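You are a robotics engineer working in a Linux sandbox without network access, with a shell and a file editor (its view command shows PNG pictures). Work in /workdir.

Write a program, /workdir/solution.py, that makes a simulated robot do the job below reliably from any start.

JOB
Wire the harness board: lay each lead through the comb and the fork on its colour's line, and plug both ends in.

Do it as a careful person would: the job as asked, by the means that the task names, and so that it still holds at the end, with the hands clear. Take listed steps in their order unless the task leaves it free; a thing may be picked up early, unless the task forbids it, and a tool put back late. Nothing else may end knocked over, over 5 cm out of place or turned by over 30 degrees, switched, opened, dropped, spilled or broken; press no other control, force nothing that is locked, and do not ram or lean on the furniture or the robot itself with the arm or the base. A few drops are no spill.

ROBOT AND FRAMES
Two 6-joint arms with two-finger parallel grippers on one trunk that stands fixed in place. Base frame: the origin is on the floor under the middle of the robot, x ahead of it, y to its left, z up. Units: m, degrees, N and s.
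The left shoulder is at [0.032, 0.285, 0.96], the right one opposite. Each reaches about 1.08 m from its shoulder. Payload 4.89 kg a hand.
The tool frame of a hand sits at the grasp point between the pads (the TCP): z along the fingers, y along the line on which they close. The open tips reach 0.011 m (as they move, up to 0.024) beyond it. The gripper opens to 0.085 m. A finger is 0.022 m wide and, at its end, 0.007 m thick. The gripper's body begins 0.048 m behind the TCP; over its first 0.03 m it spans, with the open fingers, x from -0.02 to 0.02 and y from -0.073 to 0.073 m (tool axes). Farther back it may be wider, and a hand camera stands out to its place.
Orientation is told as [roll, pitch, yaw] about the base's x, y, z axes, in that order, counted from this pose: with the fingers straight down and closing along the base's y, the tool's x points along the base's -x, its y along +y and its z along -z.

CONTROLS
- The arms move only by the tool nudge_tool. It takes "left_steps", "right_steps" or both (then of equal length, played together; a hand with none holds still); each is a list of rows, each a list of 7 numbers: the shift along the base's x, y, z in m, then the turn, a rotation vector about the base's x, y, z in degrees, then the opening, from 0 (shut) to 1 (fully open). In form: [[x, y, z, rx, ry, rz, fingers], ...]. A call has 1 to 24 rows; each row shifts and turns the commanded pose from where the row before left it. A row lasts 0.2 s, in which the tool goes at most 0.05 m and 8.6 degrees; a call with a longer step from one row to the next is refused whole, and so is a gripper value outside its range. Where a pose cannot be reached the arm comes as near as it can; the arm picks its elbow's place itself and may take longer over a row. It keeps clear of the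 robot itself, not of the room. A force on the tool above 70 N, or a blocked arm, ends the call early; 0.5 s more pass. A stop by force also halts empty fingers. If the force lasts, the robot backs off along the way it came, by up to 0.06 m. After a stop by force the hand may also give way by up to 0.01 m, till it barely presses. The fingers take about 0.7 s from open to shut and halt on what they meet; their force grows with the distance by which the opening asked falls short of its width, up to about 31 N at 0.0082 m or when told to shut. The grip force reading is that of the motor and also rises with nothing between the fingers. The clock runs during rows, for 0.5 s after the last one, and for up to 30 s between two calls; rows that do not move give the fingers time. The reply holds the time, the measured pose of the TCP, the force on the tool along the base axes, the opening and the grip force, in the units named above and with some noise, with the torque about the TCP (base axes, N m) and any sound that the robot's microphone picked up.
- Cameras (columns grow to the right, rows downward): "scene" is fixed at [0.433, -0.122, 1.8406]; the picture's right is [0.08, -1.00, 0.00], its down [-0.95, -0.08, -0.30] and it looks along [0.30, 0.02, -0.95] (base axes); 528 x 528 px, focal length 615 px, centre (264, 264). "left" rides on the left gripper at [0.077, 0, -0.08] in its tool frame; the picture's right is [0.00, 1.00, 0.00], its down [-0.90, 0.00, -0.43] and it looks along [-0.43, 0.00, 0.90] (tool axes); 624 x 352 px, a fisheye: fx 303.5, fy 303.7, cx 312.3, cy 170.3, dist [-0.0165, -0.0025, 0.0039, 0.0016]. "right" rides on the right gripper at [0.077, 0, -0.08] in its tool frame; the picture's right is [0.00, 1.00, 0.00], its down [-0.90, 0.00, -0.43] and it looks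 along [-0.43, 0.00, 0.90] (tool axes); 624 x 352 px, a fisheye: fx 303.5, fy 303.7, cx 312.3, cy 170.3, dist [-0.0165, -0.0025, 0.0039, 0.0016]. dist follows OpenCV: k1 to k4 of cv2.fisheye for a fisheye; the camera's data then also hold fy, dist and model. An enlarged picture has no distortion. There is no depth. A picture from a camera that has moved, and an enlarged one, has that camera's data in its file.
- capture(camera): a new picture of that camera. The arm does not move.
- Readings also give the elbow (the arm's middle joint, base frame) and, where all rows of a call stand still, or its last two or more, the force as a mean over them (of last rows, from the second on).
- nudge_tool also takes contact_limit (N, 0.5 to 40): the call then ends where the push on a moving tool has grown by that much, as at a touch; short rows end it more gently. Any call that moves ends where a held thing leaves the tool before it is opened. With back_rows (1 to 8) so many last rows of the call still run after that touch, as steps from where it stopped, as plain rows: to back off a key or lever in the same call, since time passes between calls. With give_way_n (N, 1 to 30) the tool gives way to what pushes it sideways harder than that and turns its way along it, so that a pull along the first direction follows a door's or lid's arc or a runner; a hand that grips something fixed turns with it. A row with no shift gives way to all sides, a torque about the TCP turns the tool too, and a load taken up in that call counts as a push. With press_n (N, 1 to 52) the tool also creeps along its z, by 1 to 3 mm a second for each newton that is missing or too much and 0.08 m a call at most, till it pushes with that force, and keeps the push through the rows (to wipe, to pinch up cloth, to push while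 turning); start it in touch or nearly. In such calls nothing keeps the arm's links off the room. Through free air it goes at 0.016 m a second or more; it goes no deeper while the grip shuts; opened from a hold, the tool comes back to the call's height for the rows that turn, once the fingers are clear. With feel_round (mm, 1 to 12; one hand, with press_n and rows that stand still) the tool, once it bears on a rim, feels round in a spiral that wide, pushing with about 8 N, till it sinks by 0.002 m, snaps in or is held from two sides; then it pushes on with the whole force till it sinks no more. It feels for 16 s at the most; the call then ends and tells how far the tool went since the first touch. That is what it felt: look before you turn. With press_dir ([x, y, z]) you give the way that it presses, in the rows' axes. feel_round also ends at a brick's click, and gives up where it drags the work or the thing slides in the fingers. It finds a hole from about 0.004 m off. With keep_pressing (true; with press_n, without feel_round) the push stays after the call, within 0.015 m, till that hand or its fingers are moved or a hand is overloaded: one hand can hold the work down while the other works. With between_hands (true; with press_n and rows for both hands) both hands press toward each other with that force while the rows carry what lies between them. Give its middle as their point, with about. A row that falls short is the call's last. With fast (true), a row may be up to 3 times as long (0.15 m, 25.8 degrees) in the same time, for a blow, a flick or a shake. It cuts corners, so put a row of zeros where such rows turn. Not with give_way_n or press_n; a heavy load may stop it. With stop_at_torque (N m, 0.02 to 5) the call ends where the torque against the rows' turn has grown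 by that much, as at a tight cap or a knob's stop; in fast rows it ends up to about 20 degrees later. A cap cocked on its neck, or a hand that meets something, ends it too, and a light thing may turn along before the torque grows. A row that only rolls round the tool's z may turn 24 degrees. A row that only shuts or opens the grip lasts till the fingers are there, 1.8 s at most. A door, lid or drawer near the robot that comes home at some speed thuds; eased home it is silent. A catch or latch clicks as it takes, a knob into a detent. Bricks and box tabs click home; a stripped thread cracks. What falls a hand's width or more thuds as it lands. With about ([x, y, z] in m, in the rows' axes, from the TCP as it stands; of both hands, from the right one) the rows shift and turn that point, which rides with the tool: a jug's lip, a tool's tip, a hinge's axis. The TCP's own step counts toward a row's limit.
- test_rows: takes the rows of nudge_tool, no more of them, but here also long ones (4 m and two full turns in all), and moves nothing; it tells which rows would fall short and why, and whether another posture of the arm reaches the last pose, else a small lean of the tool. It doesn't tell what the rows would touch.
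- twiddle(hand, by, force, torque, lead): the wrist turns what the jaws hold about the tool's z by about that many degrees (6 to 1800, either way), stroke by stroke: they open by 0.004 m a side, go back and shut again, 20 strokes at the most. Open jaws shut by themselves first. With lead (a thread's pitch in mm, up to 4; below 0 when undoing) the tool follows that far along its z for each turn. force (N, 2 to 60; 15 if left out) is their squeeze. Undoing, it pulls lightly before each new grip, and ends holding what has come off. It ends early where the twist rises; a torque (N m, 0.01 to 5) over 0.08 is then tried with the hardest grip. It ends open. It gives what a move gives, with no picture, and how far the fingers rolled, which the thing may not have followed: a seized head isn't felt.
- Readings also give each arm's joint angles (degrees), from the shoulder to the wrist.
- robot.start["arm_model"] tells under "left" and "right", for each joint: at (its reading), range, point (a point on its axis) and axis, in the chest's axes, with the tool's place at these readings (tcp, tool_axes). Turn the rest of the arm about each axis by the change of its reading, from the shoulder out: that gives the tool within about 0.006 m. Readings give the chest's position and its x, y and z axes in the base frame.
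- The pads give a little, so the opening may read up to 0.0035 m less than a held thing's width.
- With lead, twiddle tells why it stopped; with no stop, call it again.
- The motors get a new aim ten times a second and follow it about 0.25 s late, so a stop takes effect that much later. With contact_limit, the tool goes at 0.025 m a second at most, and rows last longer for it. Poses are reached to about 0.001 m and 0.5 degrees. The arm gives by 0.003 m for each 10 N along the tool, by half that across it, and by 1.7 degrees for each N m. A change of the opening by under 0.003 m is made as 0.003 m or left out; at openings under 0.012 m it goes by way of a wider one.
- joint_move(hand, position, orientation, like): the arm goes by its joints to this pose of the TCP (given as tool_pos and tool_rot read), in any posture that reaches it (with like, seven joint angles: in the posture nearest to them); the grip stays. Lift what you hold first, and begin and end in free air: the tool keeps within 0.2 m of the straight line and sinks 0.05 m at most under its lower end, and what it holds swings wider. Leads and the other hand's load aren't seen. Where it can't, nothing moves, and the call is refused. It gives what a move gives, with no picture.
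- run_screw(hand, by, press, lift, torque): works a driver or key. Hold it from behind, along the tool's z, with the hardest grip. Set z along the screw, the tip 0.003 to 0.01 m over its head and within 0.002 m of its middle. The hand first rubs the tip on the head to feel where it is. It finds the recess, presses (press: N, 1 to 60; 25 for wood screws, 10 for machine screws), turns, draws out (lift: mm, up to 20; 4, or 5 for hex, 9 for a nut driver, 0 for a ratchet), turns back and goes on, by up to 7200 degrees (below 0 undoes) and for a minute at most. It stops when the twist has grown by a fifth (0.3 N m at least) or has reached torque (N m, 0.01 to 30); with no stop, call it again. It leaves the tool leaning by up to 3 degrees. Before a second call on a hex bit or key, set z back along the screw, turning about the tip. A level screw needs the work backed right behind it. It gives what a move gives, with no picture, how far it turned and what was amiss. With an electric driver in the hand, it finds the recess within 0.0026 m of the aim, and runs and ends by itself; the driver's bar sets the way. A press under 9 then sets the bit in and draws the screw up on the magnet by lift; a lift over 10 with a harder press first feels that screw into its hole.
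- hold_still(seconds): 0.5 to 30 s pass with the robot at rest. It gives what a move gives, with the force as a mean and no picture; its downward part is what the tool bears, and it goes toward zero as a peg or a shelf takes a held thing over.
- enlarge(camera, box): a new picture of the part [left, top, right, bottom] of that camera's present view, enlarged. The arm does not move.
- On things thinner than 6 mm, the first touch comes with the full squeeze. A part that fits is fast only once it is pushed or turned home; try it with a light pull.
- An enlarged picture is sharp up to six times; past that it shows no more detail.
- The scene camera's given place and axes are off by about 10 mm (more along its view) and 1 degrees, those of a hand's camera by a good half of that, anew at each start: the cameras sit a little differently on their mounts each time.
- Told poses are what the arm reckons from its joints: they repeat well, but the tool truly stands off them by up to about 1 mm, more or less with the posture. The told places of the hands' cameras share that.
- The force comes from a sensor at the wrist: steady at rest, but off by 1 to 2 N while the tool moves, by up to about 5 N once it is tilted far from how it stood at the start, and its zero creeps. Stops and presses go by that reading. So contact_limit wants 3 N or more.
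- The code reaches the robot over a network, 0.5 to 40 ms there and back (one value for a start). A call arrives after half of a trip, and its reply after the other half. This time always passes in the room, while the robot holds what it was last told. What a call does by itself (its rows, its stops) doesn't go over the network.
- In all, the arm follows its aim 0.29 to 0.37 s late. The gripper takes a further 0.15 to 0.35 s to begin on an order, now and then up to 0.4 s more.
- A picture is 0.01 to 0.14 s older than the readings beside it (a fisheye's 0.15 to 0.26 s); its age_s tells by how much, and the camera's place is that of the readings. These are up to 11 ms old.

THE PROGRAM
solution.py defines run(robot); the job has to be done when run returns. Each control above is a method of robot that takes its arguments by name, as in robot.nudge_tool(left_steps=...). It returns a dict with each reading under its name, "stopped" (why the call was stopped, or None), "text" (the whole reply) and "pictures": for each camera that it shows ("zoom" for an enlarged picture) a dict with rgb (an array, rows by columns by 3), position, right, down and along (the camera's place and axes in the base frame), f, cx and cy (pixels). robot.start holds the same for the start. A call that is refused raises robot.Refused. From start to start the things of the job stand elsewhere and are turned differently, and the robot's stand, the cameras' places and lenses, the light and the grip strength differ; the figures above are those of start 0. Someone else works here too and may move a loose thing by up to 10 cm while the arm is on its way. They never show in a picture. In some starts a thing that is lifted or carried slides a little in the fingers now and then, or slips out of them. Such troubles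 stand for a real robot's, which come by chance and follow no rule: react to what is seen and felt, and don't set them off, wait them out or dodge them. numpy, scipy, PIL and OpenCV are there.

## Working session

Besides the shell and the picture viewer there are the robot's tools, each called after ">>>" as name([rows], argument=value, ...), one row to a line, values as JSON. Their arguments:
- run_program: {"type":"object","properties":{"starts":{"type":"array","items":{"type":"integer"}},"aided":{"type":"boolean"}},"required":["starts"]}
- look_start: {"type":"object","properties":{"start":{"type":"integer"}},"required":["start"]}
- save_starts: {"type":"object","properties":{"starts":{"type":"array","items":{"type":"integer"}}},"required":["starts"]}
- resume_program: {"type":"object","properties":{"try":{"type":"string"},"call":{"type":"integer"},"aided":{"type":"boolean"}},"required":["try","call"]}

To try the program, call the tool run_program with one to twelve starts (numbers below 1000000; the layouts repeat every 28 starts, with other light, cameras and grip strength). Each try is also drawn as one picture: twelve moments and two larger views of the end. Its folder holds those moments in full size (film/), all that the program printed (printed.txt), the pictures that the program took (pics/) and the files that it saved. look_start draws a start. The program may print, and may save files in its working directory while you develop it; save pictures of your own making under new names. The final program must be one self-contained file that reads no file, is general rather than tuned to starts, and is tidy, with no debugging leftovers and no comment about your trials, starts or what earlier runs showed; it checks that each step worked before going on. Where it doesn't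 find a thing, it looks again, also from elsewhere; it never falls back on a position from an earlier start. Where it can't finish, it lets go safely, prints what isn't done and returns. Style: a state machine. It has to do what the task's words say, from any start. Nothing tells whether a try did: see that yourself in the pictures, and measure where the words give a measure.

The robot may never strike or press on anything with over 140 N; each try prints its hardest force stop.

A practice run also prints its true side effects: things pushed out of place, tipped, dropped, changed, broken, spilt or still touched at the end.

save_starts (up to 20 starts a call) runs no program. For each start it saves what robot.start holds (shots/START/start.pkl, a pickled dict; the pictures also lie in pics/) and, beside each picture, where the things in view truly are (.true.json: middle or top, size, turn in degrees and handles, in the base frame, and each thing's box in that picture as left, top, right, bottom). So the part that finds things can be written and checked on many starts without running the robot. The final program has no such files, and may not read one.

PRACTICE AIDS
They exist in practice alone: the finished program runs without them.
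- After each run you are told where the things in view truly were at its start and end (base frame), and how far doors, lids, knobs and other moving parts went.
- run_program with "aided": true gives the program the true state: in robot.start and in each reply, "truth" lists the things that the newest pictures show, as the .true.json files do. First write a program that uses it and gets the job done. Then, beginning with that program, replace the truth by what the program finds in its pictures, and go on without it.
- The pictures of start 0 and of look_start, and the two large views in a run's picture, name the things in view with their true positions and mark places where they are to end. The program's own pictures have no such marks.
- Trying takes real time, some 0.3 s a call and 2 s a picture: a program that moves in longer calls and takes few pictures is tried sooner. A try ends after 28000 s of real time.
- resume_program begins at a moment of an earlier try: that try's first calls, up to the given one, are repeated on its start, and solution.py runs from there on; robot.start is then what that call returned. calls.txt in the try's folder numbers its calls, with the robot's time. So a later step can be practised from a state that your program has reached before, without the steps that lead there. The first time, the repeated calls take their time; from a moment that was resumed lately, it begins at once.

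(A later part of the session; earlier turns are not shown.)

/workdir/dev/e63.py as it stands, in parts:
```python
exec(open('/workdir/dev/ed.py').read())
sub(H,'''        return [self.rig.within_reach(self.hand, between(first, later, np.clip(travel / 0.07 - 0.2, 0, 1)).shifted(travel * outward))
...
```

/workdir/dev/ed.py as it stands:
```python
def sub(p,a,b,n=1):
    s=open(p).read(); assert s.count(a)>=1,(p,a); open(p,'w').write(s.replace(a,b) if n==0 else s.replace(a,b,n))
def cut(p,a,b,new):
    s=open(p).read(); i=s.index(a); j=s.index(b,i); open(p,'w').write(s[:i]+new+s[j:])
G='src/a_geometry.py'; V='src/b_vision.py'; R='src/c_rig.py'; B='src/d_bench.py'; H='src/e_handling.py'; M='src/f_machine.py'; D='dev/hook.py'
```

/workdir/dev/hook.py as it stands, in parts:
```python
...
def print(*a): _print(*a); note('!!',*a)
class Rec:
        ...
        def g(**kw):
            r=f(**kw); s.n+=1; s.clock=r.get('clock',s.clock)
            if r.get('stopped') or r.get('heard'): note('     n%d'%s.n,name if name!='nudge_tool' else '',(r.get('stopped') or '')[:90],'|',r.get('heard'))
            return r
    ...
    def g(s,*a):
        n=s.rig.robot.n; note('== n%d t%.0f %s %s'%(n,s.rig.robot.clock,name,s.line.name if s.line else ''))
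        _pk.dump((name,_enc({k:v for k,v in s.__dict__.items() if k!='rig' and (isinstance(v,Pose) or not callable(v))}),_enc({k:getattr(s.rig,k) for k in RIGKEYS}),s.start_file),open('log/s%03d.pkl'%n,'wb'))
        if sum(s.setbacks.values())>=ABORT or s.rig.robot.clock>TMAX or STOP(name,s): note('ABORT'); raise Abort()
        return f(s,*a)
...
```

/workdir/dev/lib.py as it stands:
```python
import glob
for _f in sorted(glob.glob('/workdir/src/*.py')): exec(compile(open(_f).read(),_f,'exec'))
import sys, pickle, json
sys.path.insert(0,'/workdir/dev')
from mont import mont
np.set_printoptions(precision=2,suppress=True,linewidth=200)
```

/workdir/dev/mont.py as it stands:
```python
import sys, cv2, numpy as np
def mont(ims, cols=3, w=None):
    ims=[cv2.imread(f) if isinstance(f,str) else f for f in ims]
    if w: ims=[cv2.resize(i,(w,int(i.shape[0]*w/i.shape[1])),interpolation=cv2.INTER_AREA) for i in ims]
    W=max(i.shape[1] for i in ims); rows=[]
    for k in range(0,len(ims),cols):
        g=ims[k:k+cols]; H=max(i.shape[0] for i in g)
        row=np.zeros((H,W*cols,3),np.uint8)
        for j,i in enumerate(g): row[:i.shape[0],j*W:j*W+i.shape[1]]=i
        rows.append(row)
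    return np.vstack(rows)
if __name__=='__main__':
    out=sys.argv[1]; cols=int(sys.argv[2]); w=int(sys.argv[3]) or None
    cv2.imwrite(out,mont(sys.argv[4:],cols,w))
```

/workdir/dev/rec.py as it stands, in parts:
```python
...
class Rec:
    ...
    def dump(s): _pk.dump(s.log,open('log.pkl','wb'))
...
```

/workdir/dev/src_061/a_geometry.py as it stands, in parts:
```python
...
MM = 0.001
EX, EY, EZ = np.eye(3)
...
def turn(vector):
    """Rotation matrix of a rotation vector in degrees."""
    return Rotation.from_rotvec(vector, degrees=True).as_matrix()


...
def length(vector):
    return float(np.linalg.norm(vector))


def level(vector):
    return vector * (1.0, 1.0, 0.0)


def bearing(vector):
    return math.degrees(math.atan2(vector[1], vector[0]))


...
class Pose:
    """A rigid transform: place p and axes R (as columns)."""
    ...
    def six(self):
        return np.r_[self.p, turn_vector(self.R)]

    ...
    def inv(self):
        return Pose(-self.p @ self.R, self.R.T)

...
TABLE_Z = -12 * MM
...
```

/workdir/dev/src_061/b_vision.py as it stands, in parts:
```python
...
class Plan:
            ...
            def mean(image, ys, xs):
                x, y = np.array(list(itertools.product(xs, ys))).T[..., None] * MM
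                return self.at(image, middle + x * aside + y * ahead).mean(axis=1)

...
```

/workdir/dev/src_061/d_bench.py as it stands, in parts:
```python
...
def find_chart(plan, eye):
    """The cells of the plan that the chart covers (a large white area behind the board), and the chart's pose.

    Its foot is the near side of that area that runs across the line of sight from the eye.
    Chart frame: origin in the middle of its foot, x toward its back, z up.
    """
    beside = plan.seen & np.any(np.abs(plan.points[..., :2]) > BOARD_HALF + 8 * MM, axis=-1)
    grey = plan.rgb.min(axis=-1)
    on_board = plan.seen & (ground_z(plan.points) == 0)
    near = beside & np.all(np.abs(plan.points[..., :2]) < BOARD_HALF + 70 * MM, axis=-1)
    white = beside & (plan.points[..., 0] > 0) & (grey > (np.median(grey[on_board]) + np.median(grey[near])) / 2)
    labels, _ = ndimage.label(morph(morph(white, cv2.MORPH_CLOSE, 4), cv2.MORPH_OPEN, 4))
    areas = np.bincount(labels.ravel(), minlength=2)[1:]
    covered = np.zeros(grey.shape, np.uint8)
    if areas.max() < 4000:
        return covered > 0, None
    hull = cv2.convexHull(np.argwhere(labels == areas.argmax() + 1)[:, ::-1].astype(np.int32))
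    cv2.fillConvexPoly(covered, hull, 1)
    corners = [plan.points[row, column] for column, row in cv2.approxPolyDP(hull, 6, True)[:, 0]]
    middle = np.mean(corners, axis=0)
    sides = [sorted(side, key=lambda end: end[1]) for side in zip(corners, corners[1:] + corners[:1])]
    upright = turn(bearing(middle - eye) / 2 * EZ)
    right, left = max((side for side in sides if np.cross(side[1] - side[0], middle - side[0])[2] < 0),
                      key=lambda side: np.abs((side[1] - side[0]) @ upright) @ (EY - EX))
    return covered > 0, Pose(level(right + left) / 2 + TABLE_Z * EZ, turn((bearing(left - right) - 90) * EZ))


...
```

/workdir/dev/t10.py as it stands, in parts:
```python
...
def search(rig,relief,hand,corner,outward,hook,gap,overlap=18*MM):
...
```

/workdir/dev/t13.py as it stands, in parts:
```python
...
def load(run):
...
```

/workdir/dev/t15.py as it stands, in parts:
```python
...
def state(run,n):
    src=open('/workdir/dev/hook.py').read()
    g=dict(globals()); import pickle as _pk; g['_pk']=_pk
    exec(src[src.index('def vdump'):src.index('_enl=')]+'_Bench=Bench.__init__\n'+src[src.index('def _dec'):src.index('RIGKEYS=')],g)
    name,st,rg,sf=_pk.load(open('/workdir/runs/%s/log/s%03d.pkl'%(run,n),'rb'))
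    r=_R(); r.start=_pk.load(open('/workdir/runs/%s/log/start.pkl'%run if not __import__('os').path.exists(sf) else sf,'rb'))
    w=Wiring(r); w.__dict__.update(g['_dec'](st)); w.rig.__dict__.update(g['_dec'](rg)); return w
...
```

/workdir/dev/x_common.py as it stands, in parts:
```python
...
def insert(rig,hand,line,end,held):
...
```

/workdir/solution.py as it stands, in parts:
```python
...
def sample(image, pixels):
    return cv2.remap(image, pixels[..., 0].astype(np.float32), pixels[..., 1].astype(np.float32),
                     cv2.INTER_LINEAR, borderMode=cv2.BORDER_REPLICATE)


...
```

View /workdir/view/a.png

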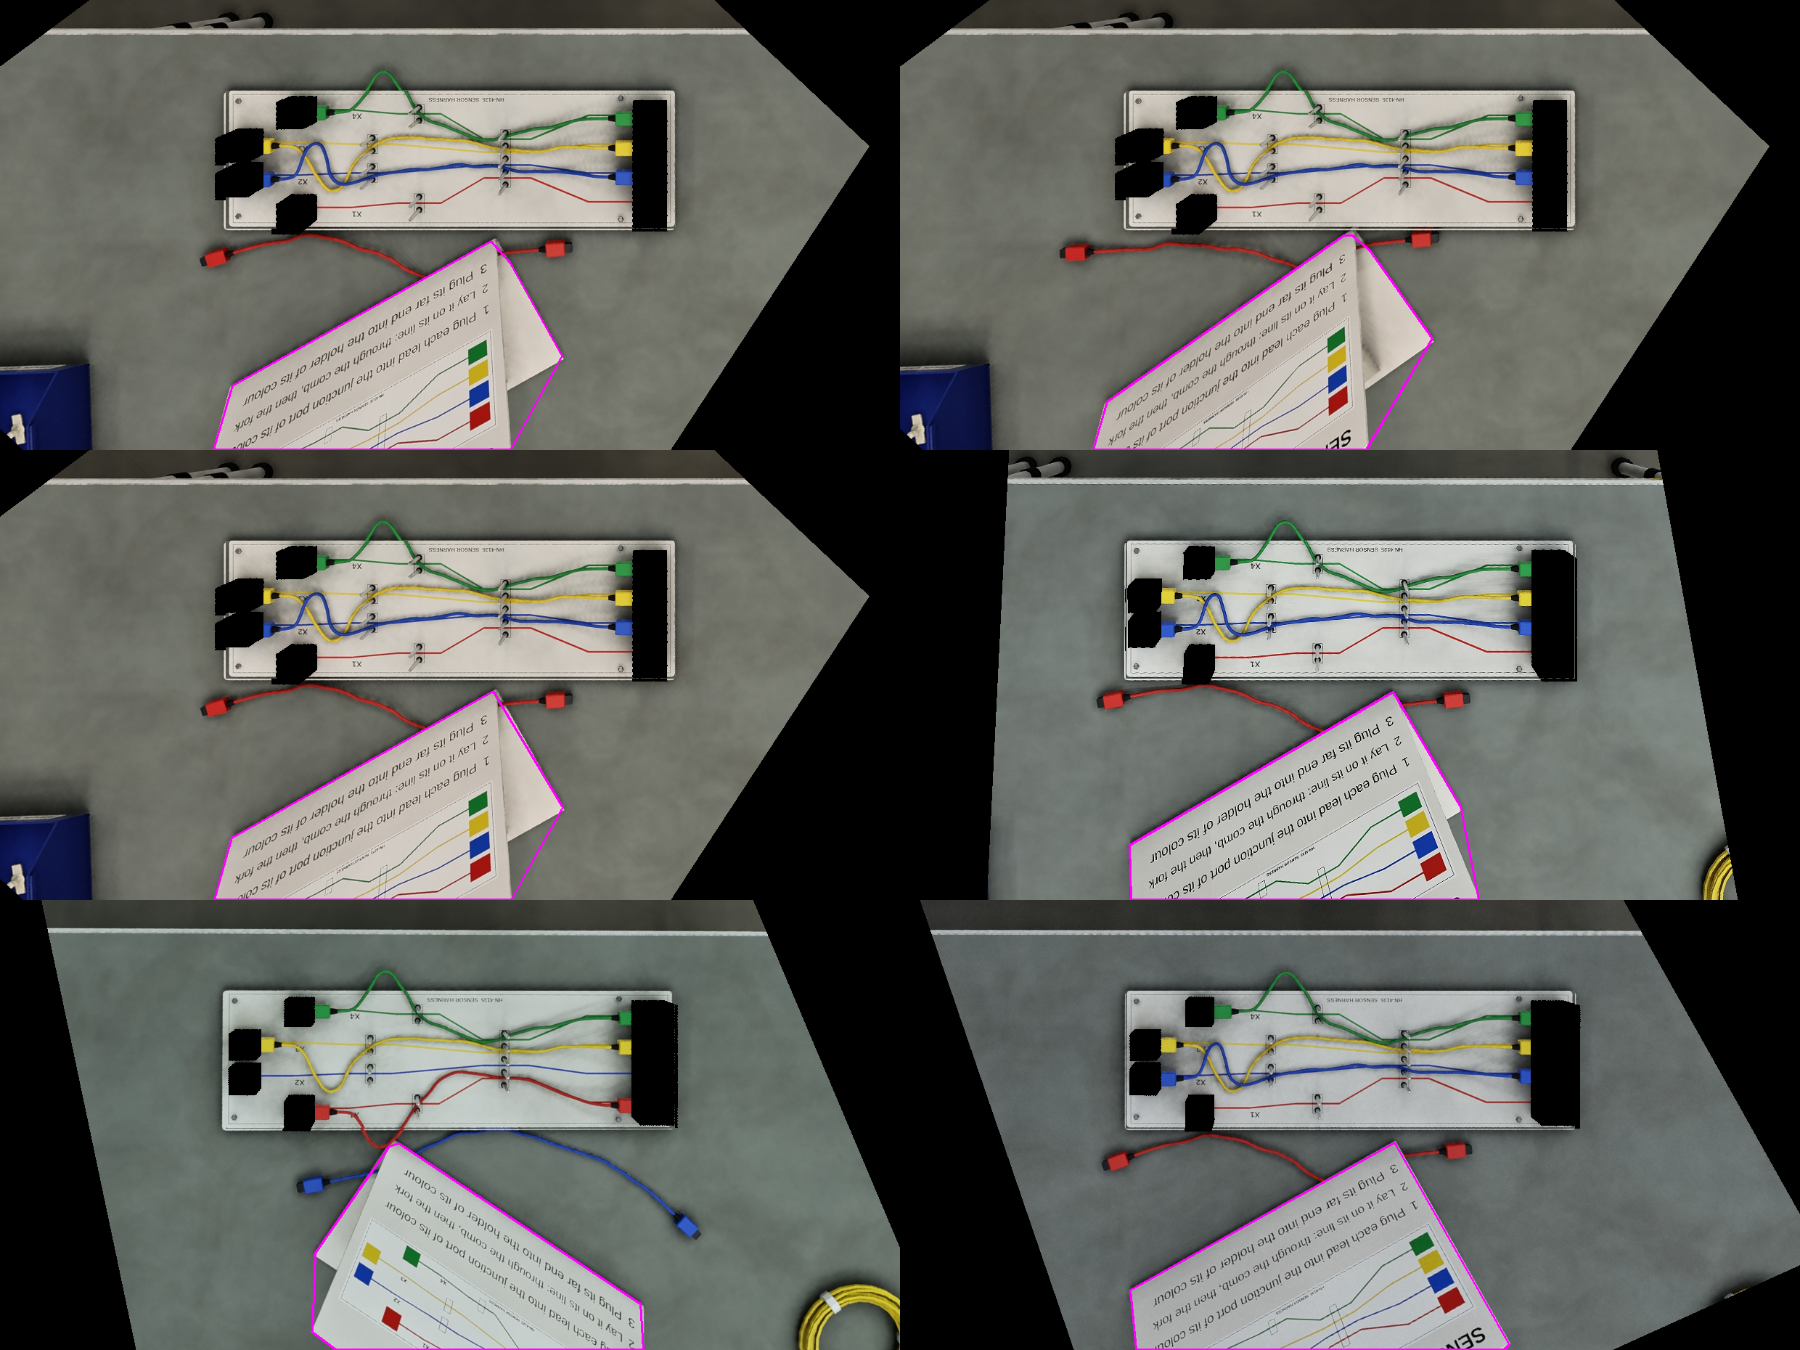

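```bash
cd /workdir; nproc; cat > dev/t84.py <<'EOF'
exec(open('/workdir/dev/t15.py').read())
import glob,pickle,re,os
from multiprocessing import Pool
def job(a):
    run,n=a
    try:
        w=state(run,n); plan=w.bench.plan
        if w.bench.chart is None: return run,n,None,None,None
        hull=cv2.convexHull(np.argwhere(w.bench.covered)[:,::-1].astype(np.int32))
        c=[plan.points[r,k] for k,r in cv2.approxPolyDP(hull,6,True)[:,0]]
        return run,n,np.array(c),w.overview.camera.p if w.overview else None,w.bench.chart.six()
    except Exception as e: return run,n,str(e),None,None
jobs=[]
for d in sorted(glob.glob('/workdir/runs/0[56]*_start*')):
    run=os.path.basename(d)
    if int(run[:3])<54 or not os.path.exists(d+'/out.txt'): continue
    L=open(d+'/out.txt').read().split('\n'); last=None
    for i,l in enumerate(L):
        m=re.search(r'bench .* chart \[([^]]*)\]',l)
        if m:
            v=np.array(m.group(1).split(),float)
            nx=next((re.match(r'== n(\d+)',k) for k in L[i:] if k.startswith('== n')),None)
            if nx and (last is None or np.abs(v-last).max()>5): jobs.append((run,int(nx.group(1))))
            last=v
print(len(jobs))
with Pool(os.cpu_count()) as p: res=p.map(job,jobs)
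pickle.dump(res,open('/workdir/dev/hulls.pkl','wb'))
EOF
time OMP_NUM_THREADS=1 timeout 560 python3 dev/t84.py
```

```text
2
201
real	2m6.698s
user	3m50.781s
sys	0m8.753s
```

```bash
cd /workdir; cat > dev/t85.py <<'EOF'
import sys; sys.path.insert(0,'/workdir/dev')
from lib import *
import pickle
res=pickle.load(open('/workdir/dev/hulls.pkl','rb'))
print(sum(isinstance(r[2],str) for r in res),'errors',sum(r[2] is None for r in res),'no chart')
rules={'dy':lambda d,u:abs(d[1]),'len':lambda d,u:-abs(length(d)-0.42),'dy-|len|':lambda d,u:abs(d[1])-abs(length(d)-0.42),'old':lambda d,u:np.abs(d@u)@(EY-EX)}
M={k:[] for k in rules}
for run,n,c,eye,six in res:
    if not isinstance(c,np.ndarray): continue
    c=list(c); mid=np.mean(c,axis=0); up=turn(bearing(mid-eye)/2*EZ)
    sides=[sorted(s,key=lambda e:e[1]) for s in zip(c,c[1:]+c[:1])]
    sides=[s[1]-s[0] for s in sides if np.cross(s[1]-s[0],mid-s[0])[2]<0]
    for k,f in rules.items():
        sc=sorted(((f(d,up),round(length(d)*1e3),round(bearing(d)-90)) for d in sides),reverse=True)
        M[k].append((round((sc[0][0]-sc[1][0])*1e3) if len(sc)>1 else 999,run,n,sc[0][1:],sc[1][1:] if len(sc)>1 else None,round(six[5])))
for k,v in M.items():
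    print(k,'differs',[x for x in v if abs(x[3][1]-x[5])>3])
    for x in sorted(v)[:6]: print('    ',x)
print(sorted(x[3][0] for x in M['dy'])[:12],sorted(x[3][0] for x in M['dy'])[-5:])
EOF
python3 dev/t85.py
```

```text
0 errors 0 no chart
dy differs [(284, '061_start227', 286, (408, 29), (148, -61), -59), (241, '061_start227', 316, (398, 35), (147, -55), -30)]
     (64, '059_start3', 281, (416, 28), (420, -44), 28)
     (68, '055_start3', 276, (417, 28), (415, -44), 29)
     (90, '059_start3', 333, (416, 24), (413, -45), 24)
     (125, '059_start3', 264, (416, 16), (387, -45), 16)
     (129, '061_start369', 230, (416, -33), (332, 49), -33)
     (130, '055_start3', 259, (416, 16), (382, -45), 16)
len differs [(4, '059_start3', 281, (420, -44), (416, 28), 28), (260, '061_start227', 286, (408, 29), (148, -61), -59), (251, '061_start227', 316, (398, 35), (147, -55), -30)]
     (2, '055_start3', 276, (417, 28), (415, -44), 29)
     (3, '059_start3', 333, (416, 24), (413, -45), 24)
     (4, '059_start3', 281, (420, -44), (416, 28), 28)
     (29, '059_start3', 264, (416, 16), (387, -45), 16)
     (31, '055_start3', 576, (417, 17), (386, -48), 17)
     (35, '055_start3', 259, (416, 16), (382, -45), 16)
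dy-|len| differs [(544, '061_start227', 286, (408, 29), (148, -61), -59), (492, '061_start227', 316, (398, 35), (147, -55), -30)]
     (60, '059_start3', 281, (416, 28), (420, -44), 28)
     (70, '055_start3', 276, (417, 28), (415, -44), 29)
     (93, '059_start3', 333, (416, 24), (413, -45), 24)
     (154, '059_start3', 264, (416, 16), (387, -45), 16)
     (165, '055_start3', 259, (416, 16), (382, -45), 16)
     (169, '055_start3', 576, (417, 17), (386, -48), 17)
old differs [(1, '060_start227', 274, (187, -59), (413, 29), 29), (3, '061_start227', 286, (39, -48), (408, 29), -59), (10, '061_start227', 316, (147, -55), (33, -41), -30)]
     (1, '060_start227', 274, (187, -59), (413, 29), 29)
     (3, '061_start227', 286, (39, -48), (408, 29), -59)
     (4, '055_start227', 265, (410, 29), (185, -59), 29)
     (5, '060_start311', 297, (408, 29), (187, -59), 29)
     (6, '059_start227', 284, (412, 29), (187, -59), 29)
     (10, '061_start227', 316, (147, -55), (33, -41), -30)
[321, 385, 386, 390, 390, 394, 397, 398, 400, 400, 401, 405] [419, 419, 419, 420, 420]
```

```bash
cd /workdir; sed -i "s/^rules=.*/rules={'dy':lambda d,u:abs((d@u)[1]),'sum':lambda d,u:abs(d[1])+np.abs(d@u)@(EY-EX),'half':lambda d,u:np.abs(d@u)@(EY-0.3*EX)}/" dev/t85.py; echo "print([x for x in M['dy'] if x[3][0]<388])" >> dev/t85.py; python3 dev/t85.py
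```

```text
0 errors 0 no chart
dy differs [(190, '061_start227', 286, (408, 29), (148, -61), -59), (129, '061_start227', 316, (398, 35), (147, -55), -30)]
     (129, '061_start227', 316, (398, 35), (147, -55), -30)
     (158, '060_start311', 297, (408, 29), (187, -59), 29)
     (160, '060_start227', 274, (413, 29), (187, -59), 29)
     (161, '055_start227', 265, (410, 29), (185, -59), 29)
     (162, '059_start227', 284, (412, 29), (187, -59), 29)
     (176, '060_start227', 321, (390, 26), (178, -62), 26)
sum differs [(296, '061_start227', 286, (408, 29), (148, -61), -59), (147, '061_start227', 316, (398, 35), (147, -55), -30)]
     (147, '061_start227', 316, (398, 35), (147, -55), -30)
     (263, '060_start227', 274, (413, 29), (187, -59), 29)
     (264, '060_start311', 297, (408, 29), (187, -59), 29)
     (268, '055_start227', 265, (410, 29), (185, -59), 29)
     (272, '059_start227', 284, (412, 29), (187, -59), 29)
     (294, '059_start255', 390, (321, 22), (99, 16), 21)
half differs [(137, '061_start227', 286, (408, 29), (148, -61), -59), (62, '061_start227', 316, (398, 35), (147, -55), -30)]
     (62, '061_start227', 316, (398, 35), (147, -55), -30)
     (112, '060_start227', 274, (413, 29), (187, -59), 29)
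     (112, '060_start311', 297, (408, 29), (187, -59), 29)
     (114, '055_start227', 265, (410, 29), (185, -59), 29)
     (115, '059_start227', 284, (412, 29), (187, -59), 29)
     (137, '061_start227', 286, (408, 29), (148, -61), -59)
[321, 385, 386, 390, 390, 394, 397, 398, 400, 400, 401, 405] [419, 419, 419, 420, 420]
[(196, '059_start255', 390, (321, 22), (99, 16), 21), (210, '060_start227', 359, (385, 20), (182, -70), 19), (356, '060_start306', 24, (386, 1), (115, -73), 1)]
```

```bash
cd /workdir; cat > dev/e64.py <<'EOF'
exec(open('/workdir/dev/ed.py').read())
sub(B,'''    Its foot is the near side of that area that runs across the line of sight from the eye.''','''    Its foot is the near side of that area that spans widest across the line of sight from the eye.''')
sub(B,'''                      key=lambda side: np.abs((side[1] - side[0]) @ upright) @ (EY - EX))
    return covered > 0, Pose(level(right + left) / 2 + TABLE_Z * EZ, turn((bearing(left - right) - 90) * EZ))
''','''                      key=lambda side: (side[1] - side[0]) @ upright @ EY)
    foot = Pose(level(right) + TABLE_Z * EZ, turn((bearing(left - right) - 90) * EZ))
    depth, place, _ = foot.inv()(plan.points[covered > 0]).T
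    span = place[depth < 12 * MM]
    return covered > 0, foot @ Pose((span.min() + span.max()) / 2 * EY)
''')
EOF
python3 dev/e64.py; cat > dev/t86.py <<'EOF'
exec(open('/workdir/dev/t15.py').read())
import pickle
old={(r[0],r[1]):r[4] for r in pickle.load(open('/workdir/dev/hulls.pkl','rb'))}
for run,n in [('061_start227',286),('061_start227',316),('059_start255',390),('060_start227',359),('060_start306',24),('060_start227',274),('060_start227',321),('059_start3',281),('061_start369',230),('061_start31',285),('061_start31',24),('061_start227',24),('059_start3',24),('061_start341',24),('061_start369',24)]:
    w=state(run,n); b=w.bench; c=b.chart
    d,p,_=c.inv()(b.plan.points[b.covered]).T; s=p[d<12*MM]
    print(run,n,(old[run,n][[0,1,5]]*[1e3,1e3,1]).round(1),(c.six()[[0,1,5]]*[1e3,1e3,1]).round(1),round(np.ptp(s)*1e3))
EOF
python3 dev/t86.py
```

```text
061_start227 286 [191.5 105.5 -58.6] [ 214.4 -126.3   29.2] 429
061_start227 316 [114.    9.  -30.5] [ 220.7 -174.5   35. ] 428
059_start255 390 [ 213.  -179.    21.5] [ 194.6 -132.1   21.5] 426
060_start227 359 [ 176.5 -105.5   18.9] [ 178.2 -110.4   18.9] 430
060_start306 24 [292.   39.    0.8] [292.   39.3   0.8] 423
060_start227 274 [ 213.5 -121.    29.3] [ 215.5 -124.6   29.3] 431
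060_start227 321 [ 187.5 -107.    25.6] [ 186.3 -104.4   25.6] 423
059_start3 281 [ 206.  -117.5   28.5] [ 205.2 -116.    28.5] 423
061_start369 230 [227.   95.  -33.2] [226.8  94.7 -33.2] 423
061_start31 285 [ 216.  -121.5   29.3] [ 216.8 -122.9   29.3] 426
061_start31 24 [228.   10.    1.1] [228.   11.8   1.1] 424
061_start227 24 [228.   11.    0.5] [228.    7.9   0.5] 424
059_start3 24 [227.5   9.5   1.2] [227.4  14.7   1.2] 426
061_start341 24 [264.   13.  -12.6] [264.2  14.  -12.6] 423Traceback (most recent call last):
  File "/workdir/dev/t86.py", line 5, in <module>
    w=state(run,n); b=w.bench; c=b.chart
  File "<string>", line 9, in state
FileNotFoundError: [Errno 2] No such file or directory: '/workdir/runs/061_start369/log/s024.pkl'
```

```bash
cd /workdir; sed -i 's/span = place\[depth < 12 \* MM\]/span = place[depth < 8 * MM]/' src/d_bench.py; sed -i "s/d<12\*MM/d<8*MM/; s/,('061_start369',24)//" dev/t86.py; python3 dev/t86.py; grep -n -B3 -A28 "slide_chart" runs/061_start367/out.txt | tail -50 | cut -c1-170
```

```text
061_start227 286 [191.5 105.5 -58.6] [ 213.5 -124.6   29.2] 424
061_start227 316 [114.    9.  -30.5] [ 219.9 -173.3   35. ] 422
059_start255 390 [ 213.  -179.    21.5] [ 195.6 -134.7   21.5] 414
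060_start227 359 [ 176.5 -105.5   18.9] [ 177.6 -108.7   18.9] 427
060_start306 24 [292.   39.    0.8] [292.   39.4   0.8] 421
060_start227 274 [ 213.5 -121.    29.3] [ 214.7 -123.2   29.3] 428
060_start227 321 [ 187.5 -107.    25.6] [ 186.  -103.9   25.6] 416
059_start3 281 [ 206.  -117.5   28.5] [ 205.5 -116.5   28.5] 422
061_start369 230 [227.   95.  -33.2] [227.   95.  -33.2] 422
061_start31 285 [ 216.  -121.5   29.3] [ 216.3 -122.    29.3] 424
061_start31 24 [228.   10.    1.1] [228.   10.9   1.1] 422
061_start227 24 [228.   11.    0.5] [228.    9.    0.5] 422
059_start3 24 [227.5   9.5   1.2] [227.4  13.3   1.2] 423
061_start341 24 [264.   13.  -12.6] [264.1  13.6 -12.6] 422
301-       mv n296 r [143.2  52.7  41.4] err [1.7 0.4 0.2] F [-2.1  0.1  0.9] gap 85.3
302-       mv n297 l [127.5 139.3  24.4] err [ 0.3 -0.3  0. ] F [-0.1 -2.1  0.3] gap 6.5
303-       mv n298 l [124.9 146.4  23.9] err [-0.4 -3.2 -1.3] F [ 0.9 -7.5 -0.5] gap 6.5
304-       mv n299 l [121.8 154.5  25.5] err [-0.4 -5.1 -1.1] F [  2.2 -12.4  -0.6] gap 6.5
305-       mv n300 l [118.6 162.3  26.9] err [-0.4 -7.3 -1.1] F [  3.3 -15.9  -1.4] gap 6.5
306-       mv n301 l [116.2 171.9  28. ] err [ 0.4 -7.7 -1.3] F [  4.5 -18.5  -1.2] gap 6.5
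307-       mv n302 l [112.5 183.3  29.7] err [-0.2 -6.3 -1. ] F [  3.5 -15.3  -0.9] gap 6.5
308-       mv n303 l [109.5 191.6  30.9] err [ 0.  -8.  -1.2] F [  4.7 -18.7  -1.6] gap 6.5
--
364-== n359 t586 survey red
365-       mv n360 l [-447.4  550.2  298.5] err [0.5 0.4 0.2] F [ 0.2  0.  -0.6] gap 40.5 r [-448.3 -449.2  298.5] err [-1.1  1.   0.2] F [-0.5  0.1  0.3] gap 40.5
366-   bench {'red': ([[127, 502, 81], [114, 25, -93]], 0.0)} chart [ 199.  -119.    21.4] []
367:== n369 t591 slide_chart 
368-       mv n370 l [ 76.2  44.4 173.5] err [-0.5 -0.4 -0.8] F [ 0.9 -0.4 -0.8] gap 85.3
369-       mv n371 l [112.3  50.6  99.6] err [0.7 0.1 0.7] F [ 0.9 -0.9 -0.4] gap 85.3
370-       mv n372 l [159.5  57.5  50.9] err [-0.8 -1.   1.5] F [-1.3 -1.8  1.9] gap 85.3
371-       mv n374 l [252.3 177.9  48.2] err [ 1.2 -0.3 -1.2] F [-0.1 -2.3  1.4] gap 85.3
372-       mv n375 l [204.4 199.7 138.6] err [-0.2  0.3 -0.6] F [ 0.3 -1.3 -0.7] gap 85.3
373-== n375 t621 survey 
374-       mv n376 l [-448.6  548.9  298.8] err [-0.7 -0.9  0.5] F [-0.1 -0.4 -0.2] gap 40.5 r [-447.9 -449.7  298.7] err [-0.7  0.5  0.4] F [-0.2 -0.3  0.1] gap 40.5
375-   bench {'red': ([[127, 502, 81], [113, 25, -93]], 0.0)} chart [248.5 -52.5   6.8] []
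376:== n385 t625 slide_chart 
377-       mv n386 r [ 207.2 -294.6  170.9] err [-0.6 -0.1 -0.4] F [-1.4  0.5  1.4] gap 0.0
378-       mv n387 r [ 242.8 -290.    96.2] err [-0.1  0.3  0.2] F [-1.7  0.5  1.4] gap 0.0
379-       mv n388 r [ 293.2 -285.7   45.3] err [ 1.2 -1.2 -1.2] F [-1.4  1.1  1.7] gap 0.0
380-       mv n389 r [ 248.6 -212.7   47.1] err [0.5 0.5 0.6] F [-1.3  0.2  1.5] gap 0.0
381-       mv n390 r [ 198.1 -226.   137.5] err [ 0.2 -0.2 -0.4] F [-1.4  0.2  1.3] gap 0.0
382-== n390 t651 survey 
383-       mv n391 l [-448.   551.4  298.7] err [-0.1  1.6  0.4] F [-0.2 -0.6  0.3] gap 40.5 r [-446.5 -449.7  299.6] err [0.7 0.5 1.3] F [0.1 0.1 0.3] gap 40.0
384-   bench {'red': ([[127, 502, 81], [113, 25, -93]], 0.0)} chart [242.5  -8.5   3.2] []
385-== n400 t655 look red
386-       mv n401 l [125.9 502.5  79.7] err [-0.9  0.8 -0.3] F [-0.5 -0.3 -0.1] gap 25.1 r [96.8 17.8 78.2] err [-0.5  0.4  0.1] F [0.4 0.3 0.5] gap 24.8
387-     best_plug_fit n402 [126.3 500.   -3.1   3.3  -0.5  -6.5] share 0.92
388-     best_plug_fit n403 [113.2  23.3  -5.5   0.8  -0.5 177.6] share 1.00
389-== n403 t661 relocate red
390-       mv n404 r [102.9  23.9  38. ] err [0.4 0.4 0.6] F [-0.8  0.1  0.5] gap 32.1
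391-     n405  stopped in row 7 (right hand): the force on the tool changed by as much as was asked; the  | None
392-       mv n405 r [106.5  22.6  21.7] err [-0.4 -0.9  1.8] F [-0.2 -0.2  1.6] gap 32.1
393-       mv n406 r [106.3  22.6  22.3] err [-0.2 -0.   0.6] F [-0.1  0.4  2.8] gap 25.9
394-       mv n407 r [46.4 21.1 49.6] err [ 0.4  0.2 -0.1] F [ 0.5 -0.4  0.5] gap 25.9
395-     n408  stopped in row 6 (right hand): the force on the tool changed by as much as was asked; the  | None
396-       mv n408 r [45.9 24.6 34.1] err [-0.1 -0.4  1.4] F [ 0.4 -0.8  1.6] gap 25.9
397-       mv n409 r [45.9 24.5 34.4] err [ 0.  -0.1  0.3] F [ 0.2 -0.5  2.2] gap 38.1
398-       mv n410 r [45.7 18.1 84.1] err [-0.1 -0.  -0.9] F [ 0.6 -0.5  0.4] gap 37.5
399-== n410 t677 look red
400-       mv n411 l [126.  499.5  82. ] err [-0.2 -0.5  0.1] F [-0.1 -0.  -0.1] gap 25.1 r [43.6 29.6 91.9] err [ 0.2 -0.9  0.6] F [-0.1 -0.6  0.2] gap 24.8
401-     best_plug_fit n412 [126.3 500.   -3.1   3.3  -0.5  -6.5] share 0.00
402-== n412 t681 survey red
403-       mv n413 l [-448.5  550.1  297.6] err [-0.6  0.3 -0.7] F [-0.5 -0.3 -0.1] gap 40.5 r [-448.  -449.5  297.4] err [-0.8  0.7 -0.9] F [-0.6  0.2  0.4] gap 39.7
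404-   bench {'red': ([[115, 426, 84], [54, 11, -24]], 0.0)} chart [242.5  -8.5   3.2] []
```

```bash
cd /workdir; cat src/*.py > /tmp/final.py; python3 - <<'EOF'
import ast,re,collections,builtins
src=open('/tmp/final.py').read(); t=ast.parse(src)
loads=collections.Counter(); attrs=collections.Counter(); stores=collections.Counter()
for n in ast.walk(t):
    if isinstance(n,ast.Name) and isinstance(n.ctx,ast.Load): loads[n.id]+=1
    if isinstance(n,ast.Attribute): (attrs if isinstance(n.ctx,ast.Load) else stores)[n.attr]+=1
top=[]
for n in t.body:
    if isinstance(n,(ast.FunctionDef,ast.ClassDef)): top.append(n.name)
    elif isinstance(n,ast.Assign): top+=[x.id for tg in n.targets for x in ast.walk(tg) if isinstance(x,ast.Name)]
    elif isinstance(n,(ast.Import,ast.ImportFrom)): top+=[(a.asname or a.name).split('.')[0] for a in n.names]
print('unused top',[x for x in top if not loads[x]]); print('dup',[k for k,v in collections.Counter(top).items() if v>1])
print('unused methods',[(c.name,f.name) for c in t.body if isinstance(c,ast.ClassDef) for f in c.body if isinstance(f,ast.FunctionDef) and not f.name.startswith('__') and not attrs[f.name]])
print('unused attrs',[a for a in stores if not attrs[a]])
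for f in ast.walk(t):
    if isinstance(f,ast.FunctionDef):
        st={x.id for x in ast.walk(f) if isinstance(x,ast.Name) and isinstance(x.ctx,ast.Store)}|{a.arg for g in ast.walk(f) if isinstance(g,(ast.FunctionDef,ast.Lambda)) for a in g.args.args+g.args.kwonlyargs+([g.args.vararg] if g.args.vararg else [])+([g.args.kwarg] if g.args.kwarg else [])}|{g.name for g in ast.walk(f) if isinstance(g,ast.FunctionDef) and g is not f}|{h.name for h in ast.walk(f) if isinstance(h,ast.ExceptHandler) and h.name}
        ld={x.id for x in ast.walk(f) if isinstance(x,ast.Name) and isinstance(x.ctx,ast.Load)}
        u=st-ld-{'_','self'}
        if u: print('unused local',f.name,u)
for f in [x for n in t.body for x in ([n] if isinstance(n,ast.FunctionDef) else n.body if isinstance(n,ast.ClassDef) else []) if isinstance(x,ast.FunctionDef)]:
    st={x.id for x in ast.walk(f) if isinstance(x,ast.Name) and isinstance(x.ctx,ast.Store)}|{a.arg for g in ast.walk(f) if isinstance(g,(ast.FunctionDef,ast.Lambda)) for a in g.args.args+g.args.kwonlyargs+([g.args.vararg] if g.args.vararg else [])+([g.args.kwarg] if g.args.kwarg else [])}|{g.name for g in ast.walk(f) if isinstance(g,ast.FunctionDef)}|{h.name for h in ast.walk(f) if isinstance(h,ast.ExceptHandler) and h.name}
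    und={x.id for x in ast.walk(f) if isinstance(x,ast.Name) and isinstance(x.ctx,ast.Load)}-st-set(top)-set(dir(builtins))
    if und: print('undefined',f.name,und)
print('comments:',[l.strip() for l in src.split('\n') if '#' in l and '-----' not in l])
print('io:',re.findall(r'open\(|imwrite|pickle|truth|start \d',src))
print('long',[(i+1,len(l)) for i,l in enumerate(src.split('\n')) if len(l)>125])
EOF
cat src/c_rig.py
```

```text
unused top []
dup []
unused methods []
unused attrs []
comments: ['# Geometry', '# Dimensions of the board, a lead, a finger and the wiring chart', '# Pictures', '# Plugs', '# The bench seen from above', '# The robot, addressed in the board frame', '# What lies on the bench, and where a hand has room', '# Ways to take a plug, a cord or the chart, and to put them down', '# The state machine', '# Moves and looks that several states share', '# States']
io: []
long []


# --------------------------------------------------------------------------
# The robot, addressed in the board frame
# --------------------------------------------------------------------------

HANDS = ("left", "right")
SIDE = {"left": 1, "right": -1}
OTHER = {"left": "right", "right": "left"}
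FINGERS_DOWN = np.diag([-1.0, 1.0, -1.0])
CAMERA_MOUNT = Pose((0.077, 0.0, -0.08))
CAMERA_LOOK = unit(np.array([-0.43, 0.0, 0.90]))
FINGER_SECTIONS = np.array([(0, 11, 7), (4.5, 7.5, 13.5), (10, 11, 7), (16, 7.5, 13.5), (23, 11, 7), (32, 15, 14),
                            (38, 15, 30), (50, 15, 39), (62, 18, 48), (78, 20, 58)]) * MM
CAMERA_SECTIONS = np.array([(96, 60, 78), (107, 60, 92), (135, 72, 105)]) * MM
FOREARM_RADIUS = 66 * MM
MAX_YAW = 135.0
ROW_SHIFT, ROW_TURN, ROWS_PER_CALL = 0.046, 8.0, 24


class Trouble(Exception):
    """A step did not work out."""


def attitude(yaw, lean=(0.0, 0.0, 0.0)):
    """Tool axes: fingers down, turned by yaw, then leaned by a level rotation vector."""
    return turn(lean) @ turn(yaw * EZ) @ FINGERS_DOWN


def yaw_and_lean(R):
    axis = np.cross(-EZ, R[:, 2])
    lean = unit(axis) * math.degrees(math.atan2(length(axis), -R[2, 2]))
    return bearing((turn(-lean) @ R @ FINGERS_DOWN)[:, 0]), lean


def between(a, b, share):
    """A tool pose part way from a to b; the wrist never turns through its back."""
    (yaw_a, lean_a), (yaw_b, lean_b) = yaw_and_lean(a.R), yaw_and_lean(b.R)
    return Pose(a.p + share * (b.p - a.p),
                attitude(yaw_a + share * (yaw_b - yaw_a), lean_a + share * (lean_b - lean_a)))


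def looking_at(point, distance, R):
    """The tool pose with these axes whose camera has the point in its middle."""
    return Pose(point - R @ (CAMERA_MOUNT.p + distance * CAMERA_LOOK), R)


def outline(rise, xs, ys):
    """Points round a section of the hand, at a height over the fingertips (tool frame)."""
    middle = np.array([np.mean(xs), np.mean(ys), FINGERTIP - MM - rise])
    spacing = min(6 * MM, 2.5 * MM + rise / 12)
    return along_polyline(rectangle(middle, np.ptp(xs) / 2 * EX, np.ptp(ys) / 2 * EY), spacing)[0]


def finger_points(gap):
    """Points on each of the two fingers at this opening."""
    return [np.vstack([outline(rise, (-half, half), (side * gap / 2, side * (gap / 2 + thickness)))
                       for rise, half, thickness in FINGER_SECTIONS]) for side in (-1, 1)]


@functools.lru_cache(maxsize=32)
def hand_points(gap):
    camera = [outline(rise, (near, far), mm(-17, 17)) for rise, near, far in along_polyline(CAMERA_SECTIONS, 6 * MM)[0]]
    return np.vstack(finger_points(gap) + camera)


class Arm:
    """Link lengths of one arm, taken from the robot's model of it."""

    def __init__(self, model, chest):
        points, axes = np.array(model["point"]), np.array(model["axis"])
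        tool_z = np.array(model["tool_axes"])[2]
        wrist = points[6] + tool_z * ((points[5] - points[6]) @ tool_z)
        self.shoulder = chest + points[0]
        self.tool = length(np.array(model["tcp"]) - wrist)
        self.offset = (wrist - points[0]) @ axes[1]
        self.wrist_link = abs((wrist - points[5]) @ axes[5])
        self.span = sum(length(np.cross(points[i] - points[j], axes[1])) for i, j in ((3, 1), (4, 3)))

    def forearm_end(self, tool):
        """Where the forearm ends when the tool has this pose (base frame)."""
        wrist = tool.p - self.tool * tool.R[:, 2] - self.shoulder
        heading = math.radians(bearing(wrist)) - math.asin(np.clip(self.offset / length(wrist[:2]), -1, 1))
        across = np.array([-math.sin(heading), math.cos(heading), 0.0])
        return self.shoulder + wrist - self.offset * across - self.wrist_link * unit(np.cross(tool.R[:, 2], across))


class Rig:
    """Moves the hands and takes calibrated views."""

    def __init__(self, robot):
        self.robot, self.reading = robot, robot.start
        self.board = Pose()
        self.scene_error = Pose()
        self.mount_error = {hand: Pose() for hand in HANDS}
        self.aim = {hand: self.told(hand) for hand in HANDS}
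        self.opening = {hand: 1.0 for hand in HANDS}
        chest = np.array(robot.start["chest position"])
        self.arms = {hand: Arm(robot.start["arm_model"][hand], chest) for hand in HANDS}
        self.lens = dict(robot.start["pictures"])
        self.lens_on_tool = {hand: self.told(hand).inv() @ told_camera(self.lens[hand]) for hand in HANDS}

    def told(self, hand):
        R = Rotation.from_euler("xyz", self.reading[hand + "_tool_rot"], degrees=True).as_matrix()
        return Pose(self.reading[hand + "_tool_pos"], R @ FINGERS_DOWN)

    def tool(self, hand):
        return self.board.inv() @ self.told(hand)

    def gap(self, hand):
        return self.reading[hand + "_finger_gap"]

    def force(self, hand):
        return np.array(self.reading[hand + "_wrist_force"]) @ self.board.R

    def heard(self, sound):
        return sound in (self.reading.get("heard") or "")

    def slack(self, hand, tool):
        """How much farther the arm could stretch than this pose needs."""
        arm = self.arms[hand]
        return arm.span - length(arm.forearm_end(self.board @ tool) - arm.shoulder)

    def forearm_height(self, hand, tool):
        return self.arms[hand].forearm_end(self.board @ tool)[2] - FOREARM_RADIUS - self.board.p[2]

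    def within_reach(self, hand, tool, pivot=None, most=56):
        """The pose, leaned about the pivot as little as the arm's length needs."""
        pivot = tool.p if pivot is None else pivot
        outward = unit(level(pivot - self.board.inv()(self.arms[hand].shoulder)))
        for angle in range(0, most, 2):
            leaned = Pose(pivot, turn(angle * np.cross(outward, EZ))) @ tool.shifted(-pivot)
            if self.slack(hand, leaned) > 12 * MM:
                return leaned
        raise Trouble(f"a place is out of the {hand} hand's reach")

    def move(self, paths, gaps=None, step=ROW_SHIFT, settle=0, loaded=False, **options):
        """Takes each hand through its list of poses, in step with the other.

        Rows count from where the hand was found after the last move; if that one ended
        loaded, with the arm sprung, they count from where it was told to be.
        Gives the reason why the robot stopped early, or None.
        """
        for hand, gap in (gaps or {}).items():
            self.opening[hand] = min(1.0, gap / FULL_GAP)
        poses = {hand: [self.aim[hand]] for hand in paths}
        for targets in zip(*paths.values()):
            legs = {hand: (poses[hand][-1], self.board @ target) for hand, target in zip(paths, targets)}
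            count = max(self._row_count(a, b, step) for a, b in legs.values())
            for hand, (a, b) in legs.items():
                poses[hand] += [between(a, b, (i + 1) / count) for i in range(count)]
        for hand in paths:
            poses[hand] += [poses[hand][-1]] * settle
        for first in range(0, len(next(iter(poses.values()))) - 1, ROWS_PER_CALL):
            stopped = self._play({hand: poses[hand][first:first + ROWS_PER_CALL + 1] for hand in paths}, loaded, options)
            if stopped:
                return stopped
        return None

    @staticmethod
    def _row_count(a, b, step):
        (yaw_a, lean_a), (yaw_b, lean_b) = yaw_and_lean(a.R), yaw_and_lean(b.R)
        swing = math.hypot(yaw_b - yaw_a, length(lean_b - lean_a)) + 0.3 * length(lean_b - lean_a)
        return max(1, math.ceil(length(b.p - a.p) / step), math.ceil(swing / ROW_TURN))

    def _play(self, poses, loaded, options):
        rows = {hand + "_steps": [[*map(float, b.p - a.p), *map(float, turn_vector(b.R @ a.R.T)), self.opening[hand]]
                                  for a, b in zip(path[:-1], path[1:])] for hand, path in poses.items()}
        self.reading = self.robot.nudge_tool(**rows, **options)
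        self.aim = {hand: self.told(hand) for hand in HANDS}
        if self.reading["stopped"]:
            return self.reading["stopped"]
        for hand, path in poses.items():
            if loaded:
                self.aim[hand] = path[-1]
            elif length(self.aim[hand].p - path[-1].p) > 15 * MM:
                return f"the {hand} hand fell short"
        return None

    def go(self, hand, *poses, gap=None, **options):
        return self.move({hand: list(poses)}, None if gap is None else {hand: gap}, **options)

    def grip(self, hands, gap):
        self.move({hand: [self.tool(hand)] for hand in hands}, {hand: gap for hand in hands})

    def _camera(self, name, told):
        if name == "scene":
            return self.board.inv() @ self.scene_error @ told
        mount = self.told(name) @ CAMERA_MOUNT
        return self.board.inv() @ mount @ self.mount_error[name] @ mount.inv() @ told

    def enlarge(self, name, point, width):
        """A view that shows about this width around the point."""
        lens = self.lens[name]
        told = told_camera(lens) if name == "scene" else self.told(name) @ self.lens_on_tool[name]
        local = self._camera(name, told).inv()(point)
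        rows, columns = lens["rgb"].shape[:2]
        half = min(lens["f"] * width / length(local) / 2, rows / 2 if name == "scene" else 0.4 * rows)
        middle = np.clip(project(lens, local), half, np.array([columns, rows]) - half)
        return self.zoom(name, middle, half)

    def zoom(self, name, middle, half):
        """A view of a square of the camera's pixels."""
        box = [int(round(value)) for value in (*(middle - half), *(middle + half))]
        picture = self.robot.enlarge(camera=name, box=box)["pictures"]["zoom"]
        fingers = None if name == "scene" else [self.tool(name)(finger) for finger in finger_points(self.gap(name))]
        return View(picture, self._camera(name, told_camera(picture)), fingers)
```

```bash
cd /workdir; mkdir -p dev/src_062; cp src/*.py dev/src_062/; cat src/*.py > solution.py; python3 -m py_compile solution.py; tail -4 solution.py; python3 -c "
import random; random.seed(7); L=list(range(28)); random.shuffle(L); L+=random.sample(range(28),8)
S=[28*random.randrange(40,35000)+l for l in L]
for i in (0,12,24): print(S[i:i+12],[s%28 for s in S[i:i+12]])"
```

```text
def run(robot):
    Wiring(robot).run()
[532541, 770229, 265826, 217260, 567175, 332778, 190218, 345875, 684487, 179924, 116325, 110513] [9, 5, 22, 8, 7, 26, 14, 19, 27, 24, 13, 25]
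[379051, 912065, 976808, 785742, 577572, 855507, 832710, 664619, 551183, 456977, 330990, 449037] [15, 21, 0, 6, 16, 23, 18, 11, 3, 17, 2, 1]
[151332, 552088, 964856, 909646, 631418, 824739, 529492, 135437, 217763, 940544, 768393, 303804] [20, 12, 4, 10, 18, 27, 12, 1, 7, 24, 17, 4]
```

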